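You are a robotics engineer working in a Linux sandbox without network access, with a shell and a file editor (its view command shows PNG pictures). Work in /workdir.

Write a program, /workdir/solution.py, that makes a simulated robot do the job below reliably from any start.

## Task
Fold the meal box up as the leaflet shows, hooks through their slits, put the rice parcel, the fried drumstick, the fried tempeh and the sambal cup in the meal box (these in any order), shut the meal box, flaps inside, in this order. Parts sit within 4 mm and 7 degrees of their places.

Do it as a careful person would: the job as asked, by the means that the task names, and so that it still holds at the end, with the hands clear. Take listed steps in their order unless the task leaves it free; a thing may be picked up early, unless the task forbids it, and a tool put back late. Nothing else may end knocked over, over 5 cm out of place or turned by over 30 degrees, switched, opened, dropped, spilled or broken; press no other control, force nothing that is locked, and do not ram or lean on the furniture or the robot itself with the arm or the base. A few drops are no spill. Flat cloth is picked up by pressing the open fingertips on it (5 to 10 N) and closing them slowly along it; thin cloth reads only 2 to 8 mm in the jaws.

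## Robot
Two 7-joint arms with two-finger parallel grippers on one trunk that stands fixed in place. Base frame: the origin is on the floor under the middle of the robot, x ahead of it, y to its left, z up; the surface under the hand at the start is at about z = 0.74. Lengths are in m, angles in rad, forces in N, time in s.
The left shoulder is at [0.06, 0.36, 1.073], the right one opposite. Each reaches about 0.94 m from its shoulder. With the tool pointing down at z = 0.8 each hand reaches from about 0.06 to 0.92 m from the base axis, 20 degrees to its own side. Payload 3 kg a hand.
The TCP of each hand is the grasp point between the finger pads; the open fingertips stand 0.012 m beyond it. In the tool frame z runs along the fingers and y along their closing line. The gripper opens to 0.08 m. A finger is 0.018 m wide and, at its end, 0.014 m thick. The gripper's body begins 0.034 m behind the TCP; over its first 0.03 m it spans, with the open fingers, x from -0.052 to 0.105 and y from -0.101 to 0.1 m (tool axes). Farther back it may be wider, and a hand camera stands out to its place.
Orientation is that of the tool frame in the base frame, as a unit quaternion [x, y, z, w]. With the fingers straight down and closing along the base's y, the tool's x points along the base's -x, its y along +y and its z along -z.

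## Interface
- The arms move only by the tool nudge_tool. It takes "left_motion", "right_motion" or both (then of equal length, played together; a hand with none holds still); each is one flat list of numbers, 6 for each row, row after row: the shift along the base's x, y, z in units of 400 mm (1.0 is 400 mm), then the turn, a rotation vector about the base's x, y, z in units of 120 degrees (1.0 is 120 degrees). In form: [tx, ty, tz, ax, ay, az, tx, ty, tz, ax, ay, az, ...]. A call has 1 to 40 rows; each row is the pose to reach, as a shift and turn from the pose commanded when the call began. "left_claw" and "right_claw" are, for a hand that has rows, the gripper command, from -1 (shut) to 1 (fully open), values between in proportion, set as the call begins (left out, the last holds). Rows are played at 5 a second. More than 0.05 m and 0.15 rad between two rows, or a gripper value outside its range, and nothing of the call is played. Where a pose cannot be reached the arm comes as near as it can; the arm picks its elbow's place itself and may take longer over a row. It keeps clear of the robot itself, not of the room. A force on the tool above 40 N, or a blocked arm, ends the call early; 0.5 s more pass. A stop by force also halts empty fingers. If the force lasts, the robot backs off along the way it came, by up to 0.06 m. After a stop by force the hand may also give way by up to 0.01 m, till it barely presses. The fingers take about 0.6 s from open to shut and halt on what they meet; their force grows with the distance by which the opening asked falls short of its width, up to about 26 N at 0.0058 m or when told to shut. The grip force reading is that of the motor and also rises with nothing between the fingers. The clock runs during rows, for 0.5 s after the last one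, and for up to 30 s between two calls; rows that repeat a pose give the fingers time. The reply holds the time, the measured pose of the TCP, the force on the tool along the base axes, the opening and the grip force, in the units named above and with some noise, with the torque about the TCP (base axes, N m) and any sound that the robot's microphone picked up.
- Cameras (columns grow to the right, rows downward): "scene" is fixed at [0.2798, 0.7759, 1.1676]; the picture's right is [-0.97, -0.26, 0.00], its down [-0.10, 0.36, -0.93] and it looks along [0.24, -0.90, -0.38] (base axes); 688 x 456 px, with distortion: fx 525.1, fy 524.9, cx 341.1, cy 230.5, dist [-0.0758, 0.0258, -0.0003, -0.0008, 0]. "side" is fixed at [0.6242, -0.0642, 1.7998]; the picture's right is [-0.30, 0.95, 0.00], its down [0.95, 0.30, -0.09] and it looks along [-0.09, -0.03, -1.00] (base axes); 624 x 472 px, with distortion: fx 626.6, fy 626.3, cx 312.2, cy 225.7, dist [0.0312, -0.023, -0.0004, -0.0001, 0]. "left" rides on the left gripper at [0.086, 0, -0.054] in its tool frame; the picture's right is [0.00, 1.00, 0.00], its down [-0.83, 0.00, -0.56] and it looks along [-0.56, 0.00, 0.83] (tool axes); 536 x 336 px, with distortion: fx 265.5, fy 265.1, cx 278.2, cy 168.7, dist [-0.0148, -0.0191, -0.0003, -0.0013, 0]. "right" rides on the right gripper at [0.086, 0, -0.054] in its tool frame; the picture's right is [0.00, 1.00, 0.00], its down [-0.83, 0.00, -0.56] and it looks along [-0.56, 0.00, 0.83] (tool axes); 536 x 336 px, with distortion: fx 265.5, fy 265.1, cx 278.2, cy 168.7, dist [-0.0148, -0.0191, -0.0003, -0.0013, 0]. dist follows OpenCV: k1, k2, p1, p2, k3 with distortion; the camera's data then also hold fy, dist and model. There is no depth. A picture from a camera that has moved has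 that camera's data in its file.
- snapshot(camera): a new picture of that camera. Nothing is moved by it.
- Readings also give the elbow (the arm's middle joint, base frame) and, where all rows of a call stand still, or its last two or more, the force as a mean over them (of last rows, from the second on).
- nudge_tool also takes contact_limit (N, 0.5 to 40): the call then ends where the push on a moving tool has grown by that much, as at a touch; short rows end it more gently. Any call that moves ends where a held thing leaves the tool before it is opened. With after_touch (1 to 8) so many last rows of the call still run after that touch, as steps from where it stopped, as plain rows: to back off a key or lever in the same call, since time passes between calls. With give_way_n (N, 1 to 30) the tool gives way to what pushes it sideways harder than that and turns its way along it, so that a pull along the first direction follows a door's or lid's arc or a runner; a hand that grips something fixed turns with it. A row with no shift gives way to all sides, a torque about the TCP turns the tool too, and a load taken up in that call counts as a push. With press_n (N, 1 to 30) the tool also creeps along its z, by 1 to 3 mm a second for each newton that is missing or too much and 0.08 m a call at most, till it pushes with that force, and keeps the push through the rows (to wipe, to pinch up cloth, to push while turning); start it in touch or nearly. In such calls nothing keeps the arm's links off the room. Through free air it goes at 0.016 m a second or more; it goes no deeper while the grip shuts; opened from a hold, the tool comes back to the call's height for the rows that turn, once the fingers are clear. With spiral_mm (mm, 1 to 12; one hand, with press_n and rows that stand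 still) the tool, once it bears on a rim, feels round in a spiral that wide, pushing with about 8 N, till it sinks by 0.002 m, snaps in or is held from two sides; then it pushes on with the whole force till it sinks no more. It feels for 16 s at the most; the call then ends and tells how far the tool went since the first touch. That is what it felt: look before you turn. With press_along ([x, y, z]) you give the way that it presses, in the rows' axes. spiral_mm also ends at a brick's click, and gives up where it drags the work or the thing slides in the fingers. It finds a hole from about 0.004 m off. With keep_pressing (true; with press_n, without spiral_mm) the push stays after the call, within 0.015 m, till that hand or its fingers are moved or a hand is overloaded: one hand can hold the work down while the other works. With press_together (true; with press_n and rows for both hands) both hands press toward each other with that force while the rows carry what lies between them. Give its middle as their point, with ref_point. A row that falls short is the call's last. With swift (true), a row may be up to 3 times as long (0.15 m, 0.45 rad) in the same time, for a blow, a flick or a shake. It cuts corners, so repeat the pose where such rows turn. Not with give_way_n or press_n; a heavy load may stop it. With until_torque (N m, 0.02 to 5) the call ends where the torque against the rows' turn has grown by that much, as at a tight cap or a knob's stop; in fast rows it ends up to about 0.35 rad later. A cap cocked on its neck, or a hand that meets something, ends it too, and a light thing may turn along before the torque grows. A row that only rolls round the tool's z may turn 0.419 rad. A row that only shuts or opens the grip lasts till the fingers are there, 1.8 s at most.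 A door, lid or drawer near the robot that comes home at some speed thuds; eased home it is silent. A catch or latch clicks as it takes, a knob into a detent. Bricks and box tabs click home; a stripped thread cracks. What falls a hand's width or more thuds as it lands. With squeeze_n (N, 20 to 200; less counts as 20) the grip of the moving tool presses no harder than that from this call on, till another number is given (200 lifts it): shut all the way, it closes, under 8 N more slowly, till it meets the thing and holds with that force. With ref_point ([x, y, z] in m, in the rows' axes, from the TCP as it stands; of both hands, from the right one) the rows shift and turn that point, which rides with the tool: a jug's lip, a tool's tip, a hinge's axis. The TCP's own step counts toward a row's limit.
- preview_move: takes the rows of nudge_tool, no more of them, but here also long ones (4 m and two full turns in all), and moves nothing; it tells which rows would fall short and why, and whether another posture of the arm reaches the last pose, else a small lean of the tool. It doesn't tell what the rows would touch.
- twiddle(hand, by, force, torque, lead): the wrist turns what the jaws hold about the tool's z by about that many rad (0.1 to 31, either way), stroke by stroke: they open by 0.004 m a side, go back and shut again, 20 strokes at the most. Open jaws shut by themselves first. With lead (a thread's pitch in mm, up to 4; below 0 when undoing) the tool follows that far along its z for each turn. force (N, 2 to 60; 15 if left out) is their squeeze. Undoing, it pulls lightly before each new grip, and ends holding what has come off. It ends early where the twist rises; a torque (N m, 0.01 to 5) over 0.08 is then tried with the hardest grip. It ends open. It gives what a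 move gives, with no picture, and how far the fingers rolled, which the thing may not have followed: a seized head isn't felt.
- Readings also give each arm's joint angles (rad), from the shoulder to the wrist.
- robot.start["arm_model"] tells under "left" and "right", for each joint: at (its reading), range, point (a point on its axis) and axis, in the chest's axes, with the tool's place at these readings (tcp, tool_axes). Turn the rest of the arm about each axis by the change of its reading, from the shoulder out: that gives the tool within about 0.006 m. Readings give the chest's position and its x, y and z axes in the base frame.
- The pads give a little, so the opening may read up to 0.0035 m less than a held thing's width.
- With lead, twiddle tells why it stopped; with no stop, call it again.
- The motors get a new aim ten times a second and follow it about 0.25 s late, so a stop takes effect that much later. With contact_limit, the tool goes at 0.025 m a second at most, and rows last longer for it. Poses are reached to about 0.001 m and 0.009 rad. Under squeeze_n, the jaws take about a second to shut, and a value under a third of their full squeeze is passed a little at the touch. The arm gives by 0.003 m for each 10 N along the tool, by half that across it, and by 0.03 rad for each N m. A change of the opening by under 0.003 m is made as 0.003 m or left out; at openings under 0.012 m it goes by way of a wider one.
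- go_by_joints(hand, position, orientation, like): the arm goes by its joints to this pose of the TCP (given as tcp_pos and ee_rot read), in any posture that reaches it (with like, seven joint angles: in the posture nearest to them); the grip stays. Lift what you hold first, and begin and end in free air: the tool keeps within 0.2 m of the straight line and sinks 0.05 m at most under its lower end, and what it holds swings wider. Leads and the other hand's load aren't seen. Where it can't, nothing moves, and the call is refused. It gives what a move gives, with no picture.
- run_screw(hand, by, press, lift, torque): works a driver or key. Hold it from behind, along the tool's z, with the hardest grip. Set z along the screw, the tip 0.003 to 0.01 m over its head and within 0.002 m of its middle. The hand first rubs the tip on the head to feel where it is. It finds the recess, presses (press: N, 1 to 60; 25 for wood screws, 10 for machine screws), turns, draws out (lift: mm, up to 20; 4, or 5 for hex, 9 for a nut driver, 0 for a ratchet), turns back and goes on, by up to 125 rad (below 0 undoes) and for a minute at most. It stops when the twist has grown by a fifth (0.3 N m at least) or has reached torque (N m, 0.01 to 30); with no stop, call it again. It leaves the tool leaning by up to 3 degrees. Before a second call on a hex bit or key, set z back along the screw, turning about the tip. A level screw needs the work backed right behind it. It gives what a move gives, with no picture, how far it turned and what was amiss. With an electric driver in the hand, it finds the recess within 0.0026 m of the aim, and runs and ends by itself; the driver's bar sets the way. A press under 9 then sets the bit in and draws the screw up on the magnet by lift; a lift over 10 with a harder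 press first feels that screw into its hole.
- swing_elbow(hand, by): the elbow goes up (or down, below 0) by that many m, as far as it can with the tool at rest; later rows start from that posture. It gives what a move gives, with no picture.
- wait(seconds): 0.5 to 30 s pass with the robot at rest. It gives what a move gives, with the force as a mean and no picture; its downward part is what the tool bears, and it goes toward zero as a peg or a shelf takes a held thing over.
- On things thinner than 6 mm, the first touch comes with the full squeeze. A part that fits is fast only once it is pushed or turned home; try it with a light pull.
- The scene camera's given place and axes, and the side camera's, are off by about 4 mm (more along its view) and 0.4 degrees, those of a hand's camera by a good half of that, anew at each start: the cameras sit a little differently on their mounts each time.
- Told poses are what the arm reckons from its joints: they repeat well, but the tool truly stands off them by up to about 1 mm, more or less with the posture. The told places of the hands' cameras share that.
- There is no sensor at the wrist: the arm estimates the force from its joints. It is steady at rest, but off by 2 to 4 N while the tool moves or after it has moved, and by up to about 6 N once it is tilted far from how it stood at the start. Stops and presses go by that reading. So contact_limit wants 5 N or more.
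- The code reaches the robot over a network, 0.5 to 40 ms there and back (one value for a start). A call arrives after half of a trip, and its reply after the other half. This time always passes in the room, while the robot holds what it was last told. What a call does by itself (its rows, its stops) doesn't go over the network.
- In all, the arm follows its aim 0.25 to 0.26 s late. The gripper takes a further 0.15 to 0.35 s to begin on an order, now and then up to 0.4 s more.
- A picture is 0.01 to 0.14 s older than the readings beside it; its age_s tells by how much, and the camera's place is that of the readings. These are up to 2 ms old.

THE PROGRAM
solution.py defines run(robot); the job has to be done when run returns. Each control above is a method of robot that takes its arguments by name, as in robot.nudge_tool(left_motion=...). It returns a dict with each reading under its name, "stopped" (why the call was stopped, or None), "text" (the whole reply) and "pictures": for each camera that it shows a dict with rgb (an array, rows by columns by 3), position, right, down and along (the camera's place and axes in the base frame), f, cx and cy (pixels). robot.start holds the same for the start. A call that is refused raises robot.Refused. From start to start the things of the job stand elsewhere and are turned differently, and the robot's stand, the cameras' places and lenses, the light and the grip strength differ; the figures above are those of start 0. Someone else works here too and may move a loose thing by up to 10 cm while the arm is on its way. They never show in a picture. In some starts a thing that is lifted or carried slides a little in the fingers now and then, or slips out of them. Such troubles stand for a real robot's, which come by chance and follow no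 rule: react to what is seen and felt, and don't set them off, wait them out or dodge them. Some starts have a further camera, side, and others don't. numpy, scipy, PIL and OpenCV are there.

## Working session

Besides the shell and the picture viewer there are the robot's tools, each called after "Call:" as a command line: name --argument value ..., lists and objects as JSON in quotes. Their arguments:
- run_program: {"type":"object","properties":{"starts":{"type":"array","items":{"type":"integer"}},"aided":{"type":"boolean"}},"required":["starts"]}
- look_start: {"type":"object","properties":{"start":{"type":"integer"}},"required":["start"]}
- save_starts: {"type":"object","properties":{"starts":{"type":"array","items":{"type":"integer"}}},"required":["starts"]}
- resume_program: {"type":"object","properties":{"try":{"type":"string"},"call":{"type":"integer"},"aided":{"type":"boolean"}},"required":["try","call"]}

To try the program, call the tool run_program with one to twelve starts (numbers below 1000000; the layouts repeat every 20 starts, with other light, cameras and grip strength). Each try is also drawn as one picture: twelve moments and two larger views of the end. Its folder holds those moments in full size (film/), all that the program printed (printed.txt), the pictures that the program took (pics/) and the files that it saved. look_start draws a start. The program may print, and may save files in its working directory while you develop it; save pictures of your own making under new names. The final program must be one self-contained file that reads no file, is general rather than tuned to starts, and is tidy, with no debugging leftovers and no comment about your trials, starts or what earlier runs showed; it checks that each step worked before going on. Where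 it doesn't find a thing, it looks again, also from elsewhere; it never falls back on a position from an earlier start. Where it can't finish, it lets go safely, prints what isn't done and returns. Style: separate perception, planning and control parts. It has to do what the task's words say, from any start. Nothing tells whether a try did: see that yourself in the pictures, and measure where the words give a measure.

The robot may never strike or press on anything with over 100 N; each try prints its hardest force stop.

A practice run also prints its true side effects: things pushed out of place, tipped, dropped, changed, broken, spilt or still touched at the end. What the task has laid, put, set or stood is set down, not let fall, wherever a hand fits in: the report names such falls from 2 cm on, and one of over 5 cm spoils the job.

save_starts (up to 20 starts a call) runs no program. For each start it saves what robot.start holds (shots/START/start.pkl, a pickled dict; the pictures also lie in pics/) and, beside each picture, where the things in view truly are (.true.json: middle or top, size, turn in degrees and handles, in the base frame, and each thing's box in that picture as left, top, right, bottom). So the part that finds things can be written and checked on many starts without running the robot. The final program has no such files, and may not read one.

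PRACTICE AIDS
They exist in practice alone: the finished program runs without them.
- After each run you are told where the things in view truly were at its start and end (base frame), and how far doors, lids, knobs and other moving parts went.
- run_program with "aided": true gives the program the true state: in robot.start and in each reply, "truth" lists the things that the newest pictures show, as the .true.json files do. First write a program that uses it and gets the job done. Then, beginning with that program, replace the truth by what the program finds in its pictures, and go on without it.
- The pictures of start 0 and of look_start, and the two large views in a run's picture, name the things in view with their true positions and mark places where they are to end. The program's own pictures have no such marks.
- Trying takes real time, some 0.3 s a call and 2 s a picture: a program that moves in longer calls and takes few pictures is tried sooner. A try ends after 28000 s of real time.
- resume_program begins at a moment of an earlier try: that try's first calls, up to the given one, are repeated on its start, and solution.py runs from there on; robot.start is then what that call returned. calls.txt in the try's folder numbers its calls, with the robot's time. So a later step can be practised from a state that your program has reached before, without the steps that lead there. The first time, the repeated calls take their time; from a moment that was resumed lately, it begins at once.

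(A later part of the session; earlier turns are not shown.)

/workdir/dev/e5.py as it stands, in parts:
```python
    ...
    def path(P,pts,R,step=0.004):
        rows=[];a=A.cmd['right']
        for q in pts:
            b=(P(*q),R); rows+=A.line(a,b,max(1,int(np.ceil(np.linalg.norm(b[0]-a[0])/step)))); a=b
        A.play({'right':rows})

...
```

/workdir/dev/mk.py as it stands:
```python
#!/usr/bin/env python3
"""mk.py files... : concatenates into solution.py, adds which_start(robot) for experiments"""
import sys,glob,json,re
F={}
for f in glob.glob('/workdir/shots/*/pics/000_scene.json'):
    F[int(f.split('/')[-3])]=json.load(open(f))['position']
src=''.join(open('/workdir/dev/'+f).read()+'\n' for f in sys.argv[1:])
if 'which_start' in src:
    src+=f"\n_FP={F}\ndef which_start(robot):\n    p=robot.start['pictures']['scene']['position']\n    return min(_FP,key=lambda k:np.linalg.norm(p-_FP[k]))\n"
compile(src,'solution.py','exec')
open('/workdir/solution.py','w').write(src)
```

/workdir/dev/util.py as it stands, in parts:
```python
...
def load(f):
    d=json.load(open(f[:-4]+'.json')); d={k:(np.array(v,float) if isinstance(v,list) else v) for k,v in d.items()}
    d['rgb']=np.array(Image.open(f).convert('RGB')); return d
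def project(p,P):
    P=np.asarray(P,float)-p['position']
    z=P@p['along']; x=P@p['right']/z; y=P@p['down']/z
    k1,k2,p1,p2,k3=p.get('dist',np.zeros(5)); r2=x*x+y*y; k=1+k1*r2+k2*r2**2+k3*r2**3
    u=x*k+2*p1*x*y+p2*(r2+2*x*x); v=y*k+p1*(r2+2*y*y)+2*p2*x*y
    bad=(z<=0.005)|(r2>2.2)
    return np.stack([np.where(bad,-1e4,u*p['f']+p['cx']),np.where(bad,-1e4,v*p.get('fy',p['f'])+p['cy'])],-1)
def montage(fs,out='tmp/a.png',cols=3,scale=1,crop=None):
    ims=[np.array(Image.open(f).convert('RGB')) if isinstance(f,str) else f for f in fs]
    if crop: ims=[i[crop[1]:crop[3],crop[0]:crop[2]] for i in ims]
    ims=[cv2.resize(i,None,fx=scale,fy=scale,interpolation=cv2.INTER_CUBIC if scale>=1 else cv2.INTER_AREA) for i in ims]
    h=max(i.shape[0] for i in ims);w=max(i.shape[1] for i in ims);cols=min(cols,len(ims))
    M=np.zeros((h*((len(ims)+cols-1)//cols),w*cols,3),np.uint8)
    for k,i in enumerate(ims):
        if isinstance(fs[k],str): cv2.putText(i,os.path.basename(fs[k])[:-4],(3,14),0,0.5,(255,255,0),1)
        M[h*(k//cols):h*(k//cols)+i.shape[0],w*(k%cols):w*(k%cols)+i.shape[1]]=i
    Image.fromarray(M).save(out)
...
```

Call:
run_program --starts '[19,39,0]' --aided true

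```text
start 19: the program ran to its end; ended at 72 s after 26 calls; force stops 2, the hardest at 40 N; side effects: meal box is still touched; picture: runs/011_start19/film.png
truly, at the start (base frame, m): meal box middle [0.587, 0.01, 0.741], turned -104.0 degrees; rice parcel middle [0.615, -0.447, 0.76], turned -138.0 degrees; meal box inside top [0.587, 0.01, 0.741], turned -104.0 degrees; fried drumstick middle [0.546, 0.284, 0.759], turned 61.0 degrees; fried tempeh middle [0.63, 0.246, 0.753], turned 47.0 degrees; sambal cup middle [0.547, -0.38, 0.757], turned -134.0 degrees; meal box front left hook middle [0.546, 0.16, 0.741], turned to 0.0 degrees (shut 90.0, open 0.0); meal box front left corner tab middle [0.53, 0.137, 0.741], turned to 0.0 degrees (shut 90.0, open 0.0); meal box left wall middle [0.615, 0.124, 0.741], turned to 0.0 degrees (shut 90.0, open 0.0); yellow tray middle [0.575, 0.281, 0.746], turned 53.0 degrees; meal box back left hook middle [0.694, 0.123, 0.741], turned to 0.0 degrees (shut 90.0, open 0.0); meal box front wall middle [0.503, 0.031, 0.741], turned to -0.0 degrees (shut 90.0, open 0.0); meal box back left corner tab middle [0.696, 0.095, 0.741], turned to 0.0 degrees (shut 90.0, open 0.0); meal box back wall middle [0.671, -0.011, 0.741], turned to -0.0 degrees (shut 90.0, open 0.0); meal box front right hook middle [0.48, -0.102, 0.741], turned to 0.0 degrees (shut 90.0, open 0.0); meal box right wall middle [0.559, -0.104, 0.741], turned to 0.0 degrees (shut 90.0, open 0.0)
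truly, at the end (base frame, m): meal box middle [0.593, 0.015, 0.741], turned -105.0 degrees; rice parcel middle [0.615, -0.447, 0.76], turned -138.0 degrees; meal box inside top [0.593, 0.015, 0.741], turned -105.0 degrees; fried drumstick middle [0.546, 0.284, 0.759], turned 61.0 degrees; fried tempeh middle [0.63, 0.246, 0.753], turned 47.0 degrees; sambal cup middle [0.547, -0.38, 0.757], turned -134.0 degrees; meal box left wall middle [0.623, 0.129, 0.741], turned to 0.8 degrees (shut 90.0, open 0.0); meal box right wall middle [0.572, -0.064, 0.769], turned to 103.5 degrees (shut 90.0, open 0.0); meal box front right hook middle [0.484, -0.096, 0.741], turned to -0.0 degrees (shut 90.0, open 0.0); meal box front left corner tab middle [0.538, 0.142, 0.741], turned to 0.1 degrees (shut 90.0, open 0.0); meal box back right hook middle [0.632, -0.135, 0.741], turned to -0.0 degrees (shut 90.0, open 0.0); meal box back left corner tab middle [0.703, 0.099, 0.741], turned to 0.1 degrees (shut 90.0, open 0.0); meal box front wall middle [0.509, 0.037, 0.741], turned to 1.1 degrees (shut 90.0, open 0.0); meal box back wall middle [0.677, -0.007, 0.741], turned to 0.0 degrees (shut 90.0, open 0.0); meal box front left hook middle [0.554, 0.165, 0.741], turned to -0.0 degrees (shut 90.0, open 0.0); meal box back left hook middle [0.701, 0.126, 0.741], turned to -0.0 degrees (shut 90.0, open 0.0)
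truly, parts that move: meal box front left hook turns from 90 (shut) to 0 (open) degrees: 0 at the start, 0 to 0 on the way, -0 at the end; meal box front left corner tab turns from 90 (shut) to 0 (open) degrees: 0 at the start, 0 to 0.1 on the way, 0.1 at the end; meal box left wall turns from 90 (shut) to 0 (open) degrees: 0 at the start, 0 to 0.8 on the way, 0.8 at the end; meal box back left hook turns from 90 (shut) to 0 (open) degrees: 0 at the start, 0 to 0 on the way, -0 at the end; meal box front wall turns from 90 (shut) to 0 (open) degrees: -0 at the start, -0 to 1.1 on the way, 1.1 at the end; meal box back left corner tab turns from 90 (shut) to 0 (open) degrees: 0 at the start, 0 to 0.1 on the way, 0.1 at the end; meal box back wall turns from 90 (shut) to 0 (open) degrees: -0 at the start, -0 to 0.1 on the way, 0 at the end; meal box front right hook turns from 90 (shut) to 0 (open) degrees: 0 at the start, 0 to 0 on the way, -0 at the end
STOP stopped in row 16 (right hand): the force on the tool passed its limit at 40 N (the readings are from after the stop); the commanded pose is now the measured one
STOP stopped in row 16 (right hand): the force on the tool passed its limit at 40 N (the readings are from after the stop); the commanded pose is now the measured one

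start 39: the program ran to its end; ended at 39 s after 33 calls; force stops 0; side effects: meal box is still touched; picture: runs/011_start39/film.png
truly, at the start (base frame, m): meal box middle [0.587, 0.01, 0.741], turned -104.0 degrees; rice parcel middle [0.615, -0.447, 0.76], turned -138.0 degrees; meal box inside top [0.587, 0.01, 0.741], turned -104.0 degrees; fried drumstick middle [0.546, 0.284, 0.759], turned 61.0 degrees; fried tempeh middle [0.63, 0.246, 0.753], turned 47.0 degrees; sambal cup middle [0.547, -0.38, 0.757], turned -134.0 degrees; meal box front left hook middle [0.546, 0.16, 0.741], turned to 0.0 degrees (shut 90.0, open 0.0); meal box front left corner tab middle [0.53, 0.137, 0.741], turned to 0.0 degrees (shut 90.0, open 0.0); meal box left wall middle [0.615, 0.124, 0.741], turned to 0.0 degrees (shut 90.0, open 0.0); yellow tray middle [0.575, 0.281, 0.746], turned 53.0 degrees; meal box back left hook middle [0.694, 0.123, 0.741], turned to 0.0 degrees (shut 90.0, open 0.0); meal box front wall middle [0.503, 0.031, 0.741], turned to -0.0 degrees (shut 90.0, open 0.0); meal box back left corner tab middle [0.696, 0.095, 0.741], turned to 0.0 degrees (shut 90.0, open 0.0); meal box back wall middle [0.671, -0.011, 0.741], turned to -0.0 degrees (shut 90.0, open 0.0); meal box left lid wing middle [0.778, 0.061, 0.741], turned to 0.0 degrees (shut 90.0, open 0.0); meal box front right corner tab middle [0.478, -0.075, 0.741], turned to 0.0 degrees (shut 90.0, open 0.0)
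truly, at the end (base frame, m): meal box middle [0.588, 0.01, 0.741], turned -104.0 degrees; rice parcel middle [0.615, -0.447, 0.76], turned -138.0 degrees; meal box inside top [0.588, 0.01, 0.741], turned -104.0 degrees; fried drumstick middle [0.546, 0.284, 0.759], turned 61.0 degrees; fried tempeh middle [0.63, 0.246, 0.753], turned 47.0 degrees; sambal cup middle [0.547, -0.38, 0.757], turned -134.0 degrees; meal box left wall middle [0.617, 0.124, 0.741], turned to 0.5 degrees (shut 90.0, open 0.0); meal box back right hook middle [0.629, -0.14, 0.741], turned to -0.0 degrees (shut 90.0, open 0.0); meal box back right corner tab middle [0.644, -0.116, 0.741], turned to -0.0 degrees (shut 90.0, open 0.0); meal box back left corner tab middle [0.698, 0.095, 0.741], turned to 0.1 degrees (shut 90.0, open 0.0); meal box front left corner tab middle [0.532, 0.137, 0.741], turned to 0.1 degrees (shut 90.0, open 0.0); meal box right wall middle [0.56, -0.104, 0.741], turned to 0.0 degrees (shut 90.0, open 0.0); meal box back left hook middle [0.695, 0.123, 0.741], turned to -0.0 degrees (shut 90.0, open 0.0); meal box front left hook middle [0.547, 0.16, 0.741], turned to -0.0 degrees (shut 90.0, open 0.0); meal box front wall middle [0.504, 0.031, 0.741], turned to 0.1 degrees (shut 90.0, open 0.0); meal box back wall middle [0.673, -0.011, 0.741], turned to 0.0 degrees (shut 90.0, open 0.0)
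truly, parts that move: meal box front left hook turns from 90 (shut) to 0 (open) degrees: 0 at the start, 0 to 0 on the way, -0 at the end; meal box front left corner tab turns from 90 (shut) to 0 (open) degrees: 0 at the start, 0 to 0.1 on the way, 0.1 at the end; meal box left wall turns from 90 (shut) to 0 (open) degrees: 0 at the start, 0 to 0.5 on the way, 0.5 at the end; meal box back left hook turns from 90 (shut) to 0 (open) degrees: 0 at the start, 0 to 0 on the way, -0 at the end; meal box front wall turns from 90 (shut) to 0 (open) degrees: -0 at the start, -0 to 0.2 on the way, 0.1 at the end; meal box back left corner tab turns from 90 (shut) to 0 (open) degrees: 0 at the start, 0 to 0.1 on the way, 0.1 at the end; meal box back wall turns from 90 (shut) to 0 (open) degrees: -0 at the start, -0 to -0 on the way, 0 at the end; meal box left lid wing turns from 90 (shut) to 0 (open) degrees: 0 at the start, 0 to 0 on the way, 0 at the end

start 0: the program ran to its end; ended at 21 s after 18 calls; force stops 0; side effects: meal box is still touched; picture: runs/011_start0/film.png
truly, at the start (base frame, m): meal box middle [0.578, -0.067, 0.741], turned 86.0 degrees; rice parcel middle [0.559, -0.395, 0.76], turned 132.0 degrees; meal box inside top [0.578, -0.067, 0.741], turned 86.0 degrees; fried drumstick middle [0.51, 0.307, 0.759], turned 94.0 degrees; fried tempeh middle [0.601, 0.321, 0.753], turned 80.0 degrees; sambal cup middle [0.626, -0.327, 0.757], turned 136.0 degrees; yellow tray middle [0.536, 0.32, 0.746], turned 86.0 degrees; meal box back left hook middle [0.493, -0.196, 0.741], turned to 0.0 degrees (shut 90.0, open 0.0); meal box back right hook middle [0.511, 0.073, 0.741], turned to 0.0 degrees (shut 90.0, open 0.0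); meal box back left corner tab middle [0.486, -0.169, 0.741], turned to 0.0 degrees (shut 90.0, open 0.0); meal box left lid wing middle [0.399, -0.15, 0.741], turned to 0.0 degrees (shut 90.0, open 0.0); meal box back right corner tab middle [0.5, 0.048, 0.741], turned to 0.0 degrees (shut 90.0, open 0.0); meal box left wall middle [0.57, -0.184, 0.741], turned to 0.0 degrees (shut 90.0, open 0.0); meal box right wall middle [0.586, 0.05, 0.741], turned to 0.0 degrees (shut 90.0, open 0.0); meal box right lid wing middle [0.412, 0.04, 0.741], turned to 0.0 degrees (shut 90.0, open 0.0); pink tray middle [0.587, -0.366, 0.746], turned 136.0 degrees
truly, at the end (base frame, m): meal box middle [0.58, -0.067, 0.741], turned 86.0 degrees; rice parcel middle [0.559, -0.395, 0.76], turned 132.0 degrees; meal box inside top [0.58, -0.067, 0.741], turned 86.0 degrees; fried drumstick middle [0.51, 0.307, 0.759], turned 94.0 degrees; fried tempeh middle [0.601, 0.321, 0.753], turned 80.0 degrees; sambal cup middle [0.626, -0.327, 0.757], turned 136.0 degrees; meal box front wall middle [0.666, -0.073, 0.741], turned to 0.1 degrees (shut 90.0, open 0.0); meal box tuck flap middle [0.336, -0.051, 0.741], turned to -0.4 degrees (shut 90.0, open 0.0); meal box front left corner tab middle [0.657, -0.182, 0.741], turned to 0.1 degrees (shut 90.0, open 0.0); meal box front right corner tab middle [0.672, 0.035, 0.741], turned to 0.1 degrees (shut 90.0, open 0.0); meal box lid middle [0.407, -0.056, 0.741], turned to 0.4 degrees (shut 90.0, open 0.0); meal box front left hook middle [0.646, -0.207, 0.741], turned to -0.0 degrees (shut 90.0, open 0.0); meal box front right hook middle [0.665, 0.062, 0.741], turned to -0.0 degrees (shut 90.0, open 0.0); meal box left wall middle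 [0.572, -0.184, 0.741], turned to 0.1 degrees (shut 90.0, open 0.0); meal box right wall middle [0.587, 0.05, 0.741], turned to 0.2 degrees (shut 90.0, open 0.0); meal box right lid wing middle [0.414, 0.04, 0.741], turned to -0.0 degrees (shut 90.0, open 0.0)
truly, parts that move: meal box back left hook turns from 90 (shut) to 0 (open) degrees: 0 at the start, 0 to 0 on the way, 0 at the end; meal box back right hook turns from 90 (shut) to 0 (open) degrees: 0 at the start, 0 to 0 on the way, 0 at the end; meal box back left corner tab turns from 90 (shut) to 0 (open) degrees: 0 at the start, 0 to 0 on the way, 0 at the end; meal box left lid wing turns from 90 (shut) to 0 (open) degrees: 0 at the start, 0 to 0 on the way, -0 at the end; meal box back right corner tab turns from 90 (shut) to 0 (open) degrees: 0 at the start, 0 to 0 on the way, 0 at the end; meal box left wall turns from 90 (shut) to 0 (open) degrees: 0 at the start, 0 to 0.1 on the way, 0.1 at the end; meal box right wall turns from 90 (shut) to 0 (open) degrees: 0 at the start, 0 to 0.2 on the way, 0.2 at the end; meal box right lid wing turns from 90 (shut) to 0 (open) degrees: 0 at the start, 0 to 0 on the way, -0 at the end
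```

```bash
cd /workdir; for d in $(ls -d runs/* | tail -3); do cat $d/log.txt; done
```

```text
start 0 Thu Dec 24 09:35:11 2026
down 6.2 10 [  0.1 266.3  14.4] F[ 2.1  1.3 -0.4] [0. 0. 1.] 0 TF=-0.0 LID=-0.0 BW=None
push 7.6 14 [ -0.3 261.2  14.3] F[1.3 5.7 0.4] [ 0. -1.  1.] 0 TF=-1.4 LID=-0.0 BW=None
10 8.5 16 [ -0.2 260.8  17.7] F[0.6 4.7 0. ] [ 0. -1.  1.] 0 TF=-0.4 LID=0.8 BW=None
20 9.4 18 [  0.1 257.9  22.7] F[ 0.7  1.3 -0.4] [ 0. -2.  1.] 0 TF=-0.4 LID=0.4 BW=None
35 10.5 20 [ -0.  254.1  28.8] F[ 1.8  0.6 -0.6] [ 0. -2.  1.] 0 TF=-0.4 LID=0.4 BW=None
50 11.6 22 [ -0.3 250.3  33.1] F[ 1.8  1.1 -0.7] [ 0. -2.  1.] 0 TF=-0.4 LID=0.4 BW=None
(182, 20) 12.5 24 [  0.1 244.7  34.5] F[ 1.3  2.1 -1.2] [ 0. -2.  1.] 0 TF=-0.4 LID=0.4 BW=None
(172, 20) 13.6 26 [  0.1 235.8  35. ] F[ 1.4  0.7 -1.6] [ 0. -2.  1.] 0 TF=-0.4 LID=0.4 BW=None
(160, 16) 14.3 28 [  0.  235.9  35. ] F[ 1.4  0.7 -1.6] [ 0. -2.  1.] 0 TF=-0.4 LID=0.4 BW=None
(153, 8) 15.1 29 [  0.2 235.8  35.1] F[ 1.3  0.8 -1.6] [ 0. -2.  1.] 0 TF=-0.4 LID=0.4 BW=None
(152, 5) 15.8 31 [  0.1 235.9  34. ] F[ 2.2  0.3 -1.3] [ 0. -2.  1.] 0 TF=-0.4 LID=0.4 BW=None
(160, 16) 17.1 33 [  0.2 243.8  45.5] F[1.8 1.7 0.3] [ 0. -2.  1.] 0 TF=-0.4 LID=0.4 BW=None
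(172, 20) 18.4 37 [  0.2 255.3  49.4] F[2.7 0.2 0.2] [ 0. -2.  1.] 0 TF=-0.4 LID=0.4 BW=None
(200, 20) 20.5 41 [  0.1 283.2  49.6] F[ 2.1  0.  -1. ] [ 0. -2.  1.] 0 TF=-0.4 LID=0.4 BW=None
start 19 Thu Dec 24 09:35:14 2026
40 10.1 19 [140.5   0.8  48.2] F[ 6.3 -0.6  2.7] [-0.  1.  1.] 0 RW=40.1
off 11.4 22 [158.9   0.   14.1] F[ 0.9  0.5 -0.6] [-0.  1.  1.] 0 RW=14.4
90 14.8 31 [97.   0.3 59.1] F[ 0.8  0.8 -0.3] [-0.  1.  1.] 0 RW=90.4
off 16.6 35 [155.6   0.   55.7] F[-0.4  0.1  0.4] [-0.  1.  1.] 0 RW=47.3
90 20.1 44 [97.   0.2 58.8] F[ 1.8  0.  -0.4] [-0.  1.  1.] 0 RW=90.7
off 22.0 49 [155.3  -0.3  56.3] F[ 0.   0.8 -0.8] [-0.  1.  1.] 0 RW=50.1
90 25.5 58 [97.2  0.1 59.5] F[ 1.4  0.8 -0.4] [-0.  1.  1.] 0 RW=90.6
off 35.8 81 [154.8  -0.1  55.9] F[-0.4  1.3 -0.3] [-0.  1.  1.] 0 RW=52.0
120 39.3 90 [74.5  0.4 53. ] F[2.9 0.6 0.1] [-0.  1.  1.] 0 RW=120.2
off 41.0 95 [155.5  -0.6  56.1] F[ 1.3  0.6 -0.6] [-0.  1.  1.] 0 RW=60.0
145 44.5 104 [59.5 -0.3 39.9] F[ 0.6  0.9 -0.3] [-0.  1.  1.] 0 RW=145.0
off 46.3 109 [155.2   0.1  56.3] F[-0.7 -0.7  0.4] [-0.  1.  1.] 0 RW=73.7
165 50.3 119 [52.5  0.2 25.3] F[1.  0.2 1.1] [-0.  2.  1.] 0 RW=165.3
off 52.0 124 [155.1   0.   55.8] F[-1.3  0.2 -0.7] [-0.  2.  1.] 0 RW=84.6
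176 56.0 135 [50.6  0.  20. ] F[0.1 1.1 1.9] [-0.  2.  1.] 0 RW=172.0
off 57.8 140 [155.4  -0.5  55.8] F[-1.3  0.5  0.7] [-2.  3.  1.] 0 RW=91.4
176 61.7 149 [52.7 -0.1 19.2] F[ 0.6 -0.   1.2] [-5.  3.  1.] 0 RW=172.0
off 72.0 174 [155.4  -0.5  56.1] F[-1.  -0.7 -0.2] [-6.  5.  1.] 0 RW=103.5
start 39 Thu Dec 24 09:35:12 2026
down 6.3 9 [149.  -76.3  14.8] F[-0.4 -1.2  1.7] [-0.  1.  1.] 0 FRH=-0.0 FRT=0.0 FW=0.1
push 7.4 13 [145.3 -76.2  14.7] F[ 6.2 -1.   4.7] [-0.  1.  1.] 0 FRH=-0.0 FRT=-0.0 FW=0.1
(7.5, 2) 8.4 15 [144.9 -76.2  14.8] F[ 6.4 -0.7  2. ] [-0.  1.  1.] 0 FRH=0.8 FRT=-0.0 FW=0.1
(7, 4) 9.3 17 [143.9 -76.3  18.1] F[ 5.4 -1.2  3.1] [-0.  1.  1.] 0 FRH=18.5 FRT=-0.1 FW=0.1
(6, 6) 10.2 19 [142.8 -76.4  20.3] F[ 5.1 -0.9  2.5] [-0.  1.  1.] 0 FRH=31.6 FRT=-0.2 FW=0.1
(4, 7) 11.2 21 [140.8 -76.4  23. ] F[ 7.  -1.3  6.6] [-0.  1.  1.] 0 FRH=49.2 FRT=-0.4 FW=0.1
(0, 7) 12.1 24 [136.5 -76.2  25.2] F[ 4.2 -3.1 12.1] [-0.  1.  1.] 0 FRH=74.8 FRT=-0.6 FW=0.1
(-3, 7) 13.1 26 [135.2 -76.1  25.6] F[ 2.  -3.9 12.7] [-0.  1.  1.] 0 FRH=84.1 FRT=-0.6 FW=0.2
(-5, 6) 14.0 28 [135.1 -76.1  25.7] F[ 2.  -3.9 12.8] [-0.  1.  1.] 0 FRH=84.5 FRT=-0.6 FW=0.2
off 15.5 32 [153.2 -76.3  22.3] F[-1.2 -0.7  0.2] [-0.  1.  1.] 0 FRH=41.9 FRT=-0.0 FW=0.1
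4 17.9 37 [136.4 -76.1  21.2] F[ 0.9 -0.6  2.3] [-0.  1.  1.] 0 FRH=88.9 FRT=-0.0 FW=0.1
off 19.4 42 [155.8 -75.9  24.5] F[-0.7 -0.5  0. ] [-0.  1.  1.] 0 FRH=45.7 FRT=1.1 FW=0.1
2 22.3 49 [136.1 -76.1  25.3] F[ 4.  -4.1 17.4] [-0.  1.  1.] 0 FRH=74.1 FRT=-0.7 FW=0.2
off 24.0 53 [155.7 -76.1  24.3] F[ 0.7 -2.4  0.6] [-0.  1.  1.] 0 FRH=45.7 FRT=-0.0 FW=0.1
push 29.6 69 [153.8  76.   16.4] F[-0.5 -0.8  0. ] [-0.  1.  1.] 0 BRH=-0.0 BRT=-0.0 BW=0.0
(7.5, 2) 30.6 72 [153.7  75.6  18.7] F[-0.5 -0.6  0.2] [-0.  1.  1.] 0 BRH=-0.0 BRT=-0.0 BW=0.0
(7, 4) 31.5 74 [152.7  75.4  20.3] F[ 0.5 -1.   1.2] [-0.  1.  1.] 0 BRH=-0.0 BRT=-0.0 BW=0.0
(6, 6) 32.5 76 [151.8  75.4  22.9] F[ 0.4  0.3 -0.3] [-0.  1.  1.] 0 BRH=-0.0 BRT=-0.0 BW=0.0
(4, 7) 33.4 78 [149.5  75.3  23.4] F[ 0.  -0.2  0.8] [-0.  1.  1.] 0 BRH=-0.0 BRT=-0.0 BW=0.0
(0, 7) 34.5 80 [145.7  76.   23.7] F[-0.1 -0.3  0.1] [-0.  1.  1.] 0 BRH=-0.0 BRT=-0.0 BW=0.0
(-3, 7) 35.5 82 [142.8  75.6  23.1] F[ 0.7 -0.6  0.5] [-0.  1.  1.] 0 BRH=-0.0 BRT=-0.0 BW=0.0
(-5, 6) 36.4 85 [140.9  75.9  22.9] F[ 0.8 -0.6  0.4] [-0.  1.  1.] 0 BRH=-0.0 BRT=-0.0 BW=0.0
off 37.9 88 [158.1  75.4  23.9] F[-1.  -0.2  1.5] [-0.  1.  1.] 0 BRH=-0.0 BRT=-0.0 BW=0.0
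```

```bash
cd /workdir
cat > tmp/lay.py <<'E'
import sys; sys.path.insert(0,'dev')
from util import *
ims=[]
for s in range(20):
    res=0.003
    Y,X=np.meshgrid(np.arange(0.65,-0.75,-res),np.arange(1.1,0.2,-res))
    P=np.stack([X,Y,0*X+0.74],-1)
    p=load(f'shots/{s}/pics/000_side.png'); uv=project(p,P).astype(np.float32)
    im=cv2.remap(p['rgb'],uv[...,0],uv[...,1],cv2.INTER_LINEAR)
    for x in np.arange(0.3,1.01,0.1):
        for y in np.arange(-0.7,0.61,0.1): cv2.circle(im,(round((0.65-y)/res),round((1.1-x)/res)),1,(255,0,0) if abs(y)>0.01 else (0,0,255),-1)
        cv2.putText(im,f'{x:.1f}',(0,round((1.1-x)/res)+4),0,0.35,(255,255,0))
    cv2.putText(im,str(s),(430,20),0,0.6,(0,255,0),2)
    ims.append(im)
montage(ims,'tmp/a.png',4)
E
python3 tmp/lay.py
```

```text
(no output)
```

View /workdir/tmp/a.png

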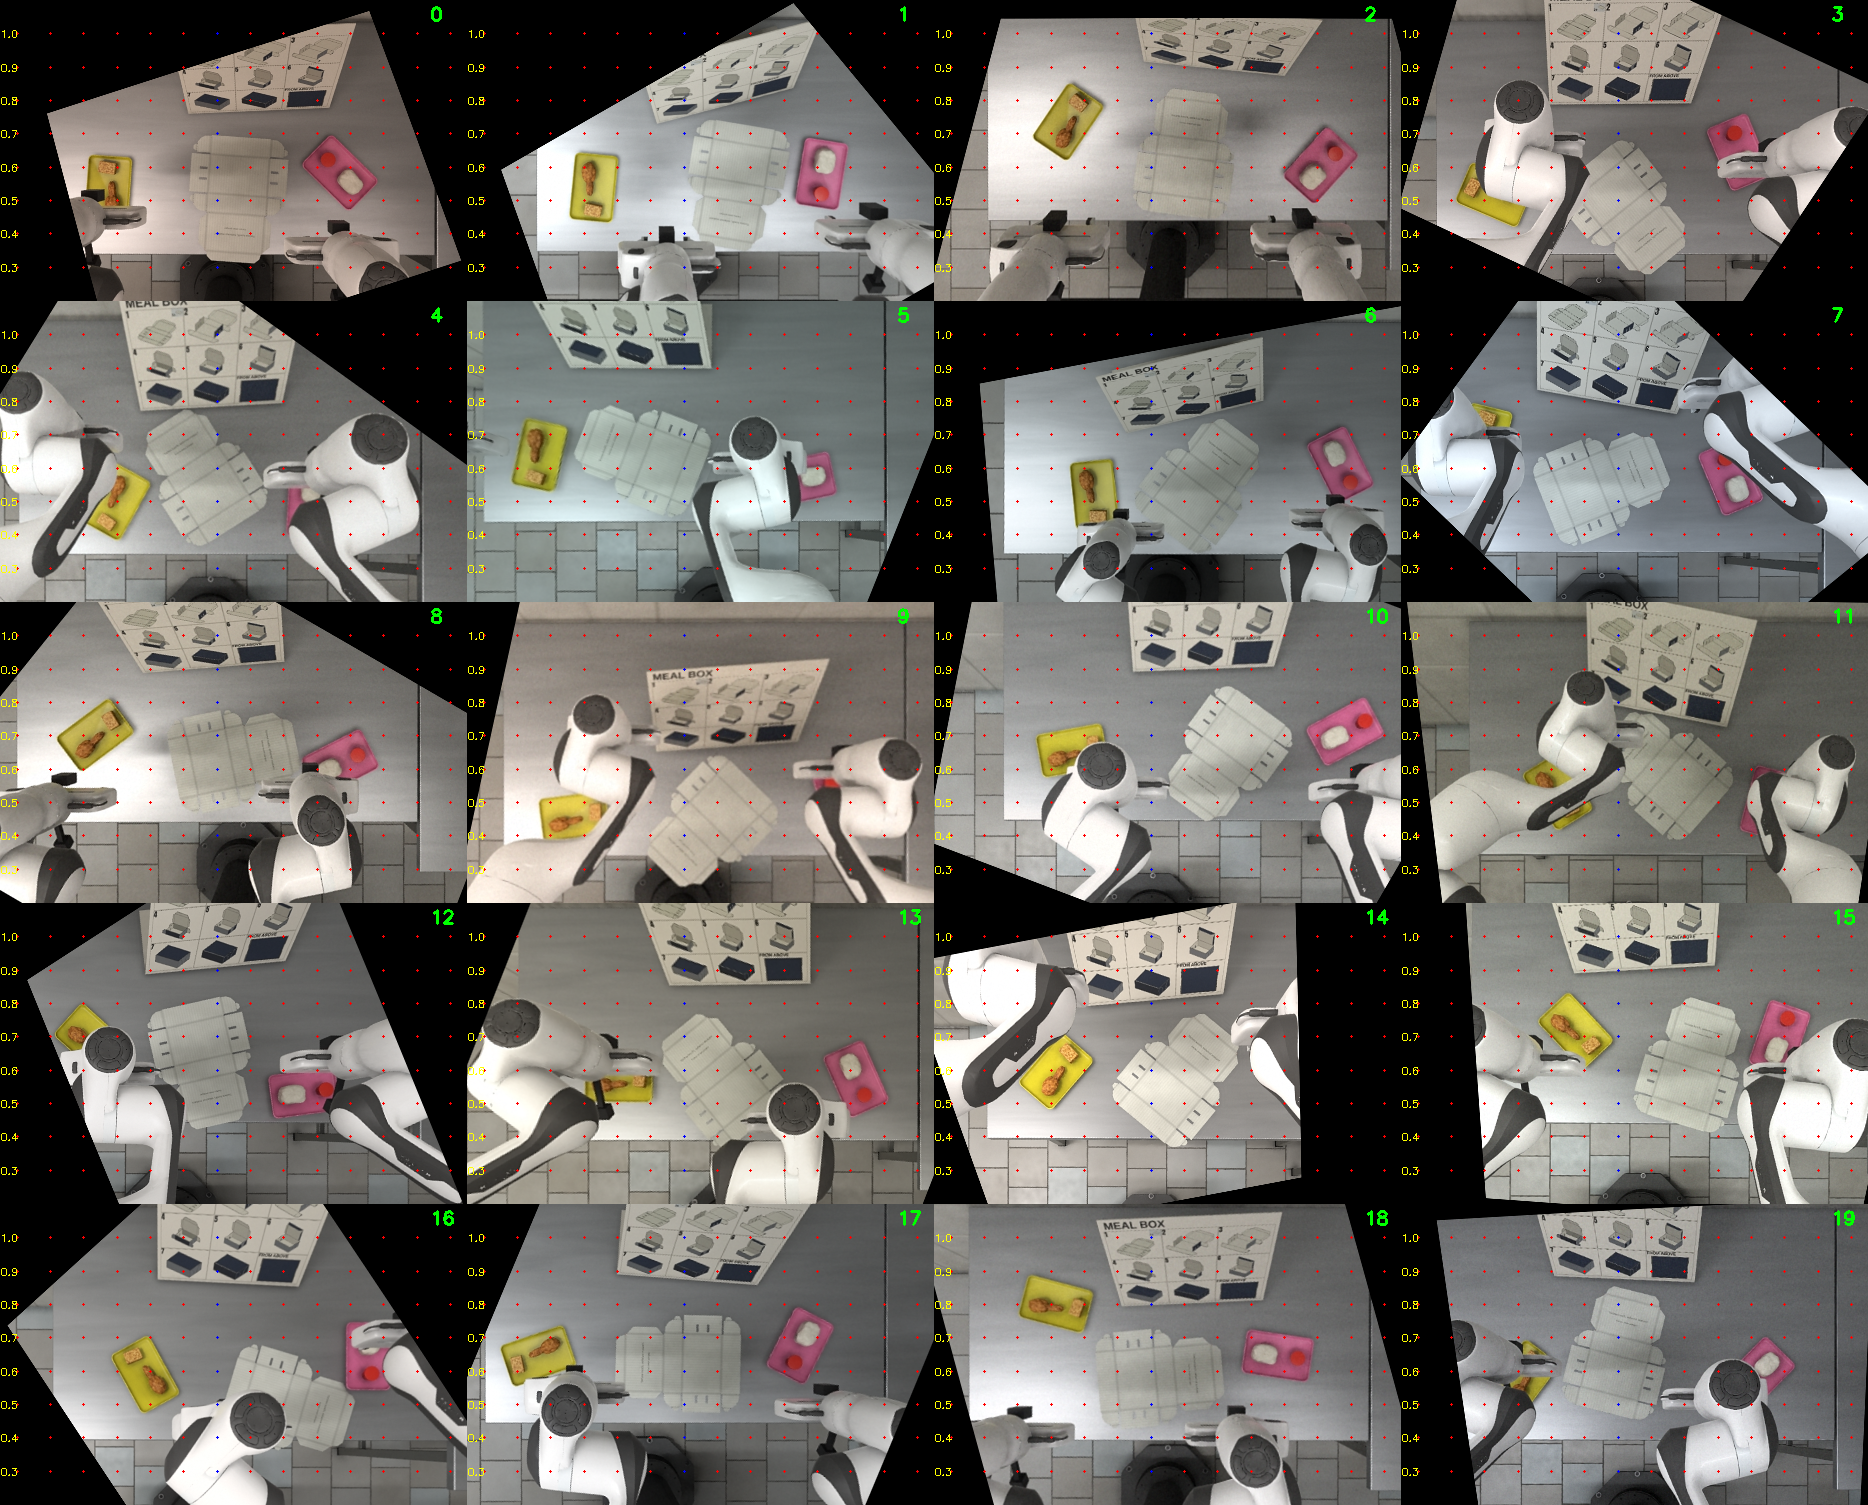

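```bash
cd /workdir
cat > dev/lib1.py <<'E'
import numpy as np, cv2, time
from scipy.spatial.transform import Rotation as Rot, Slerp
np.set_printoptions(precision=1, suppress=True, linewidth=200)
def rz(a): return Rot.from_euler('z',a,degrees=True).as_matrix()
def ry(a): return Rot.from_euler('y',a,degrees=True).as_matrix()
def rx(a): return Rot.from_euler('x',a,degrees=True).as_matrix()
def cs(a): return np.array([np.cos(np.radians(a)),np.sin(np.radians(a))])
V=lambda *a: np.array(a,float)
D0=np.diag([1.,-1,-1])
def ori(az,pitch=0,roll=0): return rz(az)@ry(pitch)@rx(roll)@D0
HAND={1:'left',-1:'right'}
LOG=open('log.txt','w')
def log(*a):
    print(*a,file=LOG); LOG.flush()
SH={'meal box':'box','left wall':'LW','right wall':'RW','front wall':'FW','back wall':'BW','lid':'LID','tuck flap':'TF','left lid wing':'LWG','right lid wing':'RWG'}
for a in('front','back'):
    for b in('left','right'):
        SH[f'{a} {b} corner tab']=(a[0]+b[0]).upper()+'T'; SH[f'{a} {b} hook']=(a[0]+b[0]).upper()+'H'
def truth(r): return {SH.get(t['name'].replace('meal box ',''),t['name']):t for t in r.get('truth',[])}
KNOWN=('time','left','right','chest')
class Rig:
    """poses in mm in the work frame (origin o, rotation Rb); hands are +1 (left) and -1 (right)"""
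    def __init__(s,robot):
        s.r=robot; s.last=robot.start; s.cmd={}; s.o=V(0,0,740); s.Rb=np.eye(3)
        if 'time' not in s.last: s.last=robot.wait(seconds=0.5)
        for h in HAND: s.sync(h)
    def raw(s,h): return 1000*V(*s.last[HAND[h]+'_tcp_pos']),Rot.from_quat(s.last[HAND[h]+'_ee_rot']).as_matrix()
    def loc(s,p): return (p[0]-s.o)@s.Rb,s.Rb.T@p[1]
    def at(s,h): return s.loc(s.raw(h))
    def aim(s,h): return s.loc(s.cmd[h])
    def force(s,h): return V(*s.last[HAND[h]+'_contact_force'])@s.Rb
    def sync(s,h): s.cmd[h]=s.raw(h)
    def rows(s,h,way):
        a=s.cmd[h]; out=[]
        for p,R,v in way:
            b=(s.o+s.Rb@V(*p),s.Rb@R)
            n=int(max(1,np.ceil(np.linalg.norm(b[0]-a[0])/min(v*0.2,48)-1e-6),np.ceil(Rot.from_matrix(b[1]@a[1].T).magnitude()/0.145)))
            sl=Slerp([0,1],Rot.from_matrix([a[1],b[1]]))
            out+=[(a[0]+(b[0]-a[0])*t,sl(t).as_matrix()) for t in np.arange(1,n+1)/n]; a=b
        return out
    def move(s,ways,claw={},**kw):
        paths={h:s.rows(h,w) for h,w in ways.items()}
        for h in claw: paths.setdefault(h,[s.cmd[h]])
        n=max(len(p) for p in paths.values())
        paths={h:p+[p[-1]]*(n-len(p)) for h,p in paths.items()}
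        for i in range(0,n,40):
            a=dict(kw)
            for h,p in paths.items():
                p0,R0=s.cmd[h]; rows=[]
                for q,R in p[i:i+40]: rows+=list((q-p0)/400)+list(Rot.from_matrix(R@R0.T).as_rotvec()/np.radians(120))
                a[HAND[h]+'_motion']=[float(x) for x in rows]
                if h in claw: a[HAND[h]+'_claw']=float(claw[h]/40-1)
            s.last=s.r.nudge_tool(**a)
            for l in s.last['text'].split('\n'):
                if not l.startswith(KNOWN) or ':' not in l: log('   !!',l)
            if s.last['stopped']:
                for h in HAND: s.sync(h)
                return False
            for h,p in paths.items():
                s.cmd[h]=p[i:i+40][-1]
                if np.linalg.norm(s.cmd[h][0]-s.raw(h)[0])>3+0.8*np.linalg.norm(s.force(h)):
                    log('   SHORT',h,s.aim(h)[0],s.at(h)[0],s.last[HAND[h]+'_joint angles']); s.sync(h)
        return True
    def go(s,h,*way,claw=None,**kw): return s.move({h:way} if way else {},{} if claw is None else {h:claw},**kw)
    def wait(s,t): s.last=s.r.wait(seconds=t)
    def snap(s,*cams):
        for c in cams: r=s.r.snapshot(camera=HAND.get(c,c))
        return r['pictures'][HAND.get(c,c)]
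    def reframe(s):
        T=truth(s.last); b=T['box']; yaw=b['yaw']
        ax=[np.degrees(np.arctan2(T[k]['axis'][1],T[k]['axis'][0]))-o for k,o in(('LW',90),('RW',-90),('FW',180),('BW',0),('LID',0)) if k in T]
        if ax: yaw+=((ax[0]-yaw+180)%360-180)*0.8
        s.o=V(b['centre'][0]*1000,b['centre'][1]*1000,740); s.Rb=rz(yaw)
    def st(s,tag,*hs):
        T=truth(s.last); b=T.get('box')
        log(tag,s.last['time'],*[f"{HAND[h][0]}{s.at(h)[0]} F{s.force(h)}" for h in hs],
            b and f"| {((1000*V(*b['centre'])-s.o)@s.Rb).round()} {b['yaw']:g} t{b['tilt']}",' '.join(f"{k}={T[k]['now']:g}" for k in sorted(T) if abs(T[k].get('now',0))>1.5))
E
cat > dev/p1.py <<'E'
def hold(A,h,x,y,R,gap=80,other=None):
    ways={h:[(V(*A.aim(h)[0][:2],110),A.aim(h)[1],200),((x,y,110),R,200),((x,y,19),R,150)]}
    cl={h:gap}
    if other:
        p,R2,g=other; cl[-h]=g
        ways[-h]=[(V(*A.aim(-h)[0][:2],110),A.aim(-h)[1],200),((p[0],p[1],110),R2,200),(p+V(0,0,5),R2,150)]
    A.move(ways,cl)
    A.go(h,((x,y,5),R,12)); A.st('hold',h)
def edge_pose(s,hx,y,u,z,lean=0):
    R=ori(90-90*s,-lean)
    return V(s*(hx+u),y,z)-R@V(-9,0,12),R
def engage(A,h,P,L):
    """P(u,z)->pose. touch the table, then the edge. returns measured dz, du"""
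    A.go(h,(*P(L+4,4),100),(*P(L+4,-2),10))
    dz=A.at(h)[0][2]-P(L+4,0)[0][2]
    A.go(h,(*P(L+4,dz),10),(*P(L-4,dz-0.2),8))
    du=(A.at(h)[0]-P(L,dz)[0])@(P(1,0)[0]-P(0,0)[0])
    A.st(f'engaged dz {dz:.1f} du {du:.1f}',h,-h)
    return dz,du
def side_wall(A,s):
    P=lambda u,z:edge_pose(s,88,0,u,z)
    dz,du=engage(A,s,P,58)
    A.go(s,*[(*P(*((54.5+du)*cs(a)+[0,dz])),25) for a in range(4,41,4)]); A.st('40',s,-s)
    A.go(s,(*P(62,33),100),(*P(62,3),100),*[(*P(*(58*cs(b)-[0,11])),100) for b in np.linspace(14,90,8)],*[(*P(*(46*cs(b)+[0,1])),100) for b in (90,105,120,135,150,160,164,166)]); A.st('166',s)
    A.go(s,*[(*P(*(46*cs(b)+[0,1])),100) for b in (150,130,110,90)],(*P(10,50),100),(*P(10,75),100)); A.st('off',s)
def hook(A,s,y):
    lean=18
    P=lambda u,z,l=lean:edge_pose(s,130.3,y,u,z,l)
    p=A.aim(s)[0]
    A.go(s,(*P(15,max(p[2]-12,25)),150))
    dz,du=engage(A,s,P,11.2)
    r=8
    A.go(s,*[(*P(*(r*cs(a)+[du,dz])),10) for a in (15,30,45,60)]); A.st('60',s,-s)
    A.go(s,*[(*P(*(r*cs(a)+[du,dz+1]),lean*(1-(a-60)/120)),12) for a in (75,90,105,120)]); A.st('120',s)
    A.go(s,*[(*P(*(r*cs(a)+[du,dz+1]),lean*(1-(a-60)/120)),10) for a in (135,150,160,168,176)]); A.st('176',s)
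    A.go(s,(*P(-6,25,0),60)); A.st('off',s)
def run(robot):
    A=Rig(robot); A.reframe()
    # drag
    R=ori(90)
    A.move({-1:[((0,0,150),R,200),((0,0,19),R,150),((0,0,10),R,12)],1:[((250,50,200),ori(0),200)]}); A.st('press',-1)
    tgt=(V(460,-50,750)-A.o)@A.Rb
    A.go(-1,(tgt,A.Rb.T@rz(90)@R,50)); A.st('dragged',-1); A.go(-1,(tgt+V(0,0,30),A.aim(-1)[1],100))
    A.reframe(); log(A.o)
    for s in (1,-1):
        hold(A,-s,-s*45,0,ori(90+90*s,4),other=(*edge_pose(s,88,0,62,0),0))
        A.snap(s)
        side_wall(A,s); A.reframe()
    for s in (-1,1):
        if s==1: hold(A,-s,-s*45,0,ori(90+90*s,4),other=(*edge_pose(s,130.3,-76,15,20,18),0)); A.snap(s)
        for y in (-76,76):
            hook(A,s,y); A.reframe()
        A.snap(s)
    A.move({h:[(V(*A.aim(h)[0][:2],110),A.aim(h)[1],100)] for h in HAND}); A.snap('scene'); A.wait(0.5); A.st('end')
E
dev/mk.py lib1.py p1.py; cat > dev/L <<'E'
#!/bin/bash
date; for d in $(ls -d /workdir/runs/* | tail -${1:-1}); do echo == $d; cat $d/log.txt; done
E
chmod +x dev/L
```

```text
(no output)
```

Call:
run_program --starts '[0]' --aided true

```text
start 0: the program ran to its end; ended at 94 s after 55 calls; force stops 1, the hardest at 40 N; side effects: none; picture: runs/012_start0/film.png
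truly, at the start (base frame, m): meal box middle [0.578, -0.067, 0.741], turned 86.0 degrees; rice parcel middle [0.559, -0.395, 0.76], turned 132.0 degrees; meal box inside top [0.578, -0.067, 0.741], turned 86.0 degrees; fried drumstick middle [0.51, 0.307, 0.759], turned 94.0 degrees; fried tempeh middle [0.601, 0.321, 0.753], turned 80.0 degrees; sambal cup middle [0.626, -0.327, 0.757], turned 136.0 degrees; yellow tray middle [0.536, 0.32, 0.746], turned 86.0 degrees; meal box back left hook middle [0.493, -0.196, 0.741], turned to 0.0 degrees (shut 90.0, open 0.0); meal box back right hook middle [0.511, 0.073, 0.741], turned to 0.0 degrees (shut 90.0, open 0.0); meal box back left corner tab middle [0.486, -0.169, 0.741], turned to 0.0 degrees (shut 90.0, open 0.0); meal box left lid wing middle [0.399, -0.15, 0.741], turned to 0.0 degrees (shut 90.0, open 0.0); meal box back right corner tab middle [0.5, 0.048, 0.741], turned to 0.0 degrees (shut 90.0, open 0.0); meal box left wall middle [0.57, -0.184, 0.741], turned to 0.0 degrees (shut 90.0, open 0.0); meal box right wall middle [0.586, 0.05, 0.741], turned to 0.0 degrees (shut 90.0, open 0.0); meal box right lid wing middle [0.412, 0.04, 0.741], turned to 0.0 degrees (shut 90.0, open 0.0); pink tray middle [0.587, -0.366, 0.746], turned 136.0 degrees
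truly, at the end (base frame, m): meal box middle [0.497, -0.049, 0.741], turned 87.0 degrees; rice parcel middle [0.559, -0.395, 0.76], turned 132.0 degrees; meal box inside top [0.497, -0.049, 0.742], turned 87.0 degrees; fried drumstick middle [0.51, 0.307, 0.759], turned 94.0 degrees; fried tempeh middle [0.601, 0.321, 0.753], turned 80.0 degrees; sambal cup middle [0.626, -0.327, 0.757], turned 136.0 degrees; meal box left wall middle [0.492, -0.141, 0.77], turned to 83.1 degrees (shut 90.0, open 0.0); meal box back right hook middle [0.428, 0.085, 0.746], turned to 88.4 degrees (shut 90.0, open 0.0); meal box back right corner tab middle [0.418, 0.064, 0.741], turned to 0.2 degrees (shut 90.0, open 0.0); meal box right wall middle [0.502, 0.042, 0.77], turned to 83.1 degrees (shut 90.0, open 0.0); meal box back wall middle [0.41, -0.044, 0.741], turned to 0.0 degrees (shut 90.0, open 0.0); meal box front wall middle [0.584, -0.054, 0.741], turned to 0.3 degrees (shut 90.0, open 0.0); meal box right lid wing middle [0.33, 0.056, 0.741], turned to 0.1 degrees (shut 90.0, open 0.0); meal box back left corner tab middle [0.405, -0.153, 0.741], turned to 0.2 degrees (shut 90.0, open 0.0); meal box front left corner tab middle [0.576, -0.163, 0.741], turned to 0.2 degrees (shut 90.0, open 0.0); meal box front left hook middle [0.566, -0.184, 0.746], turned to 87.7 degrees (shut 90.0, open 0.0)
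truly, parts that move: meal box back left hook turns from 90 (shut) to 0 (open) degrees: 0 at the start, -0.2 to 0 on the way, 0 at the end; meal box back right hook turns from 90 (shut) to 0 (open) degrees: 0 at the start, 0 to 172 on the way, 88.4 at the end; meal box back left corner tab turns from 90 (shut) to 0 (open) degrees: 0 at the start, 0 to 0.3 on the way, 0.2 at the end; meal box left lid wing turns from 90 (shut) to 0 (open) degrees: 0 at the start, 0 to 0.1 on the way, 0.1 at the end; meal box back right corner tab turns from 90 (shut) to 0 (open) degrees: 0 at the start, -0.4 to 0.2 on the way, 0.2 at the end; meal box left wall turns from 90 (shut) to 0 (open) degrees: 0 at the start, 0 to 163.5 on the way, 83.1 at the end; meal box right wall turns from 90 (shut) to 0 (open) degrees: 0 at the start, 0 to 164 on the way, 83.1 at the end; meal box right lid wing turns from 90 (shut) to 0 (open) degrees: 0 at the start, 0 to 0.1 on the way, 0.1 at the end
```

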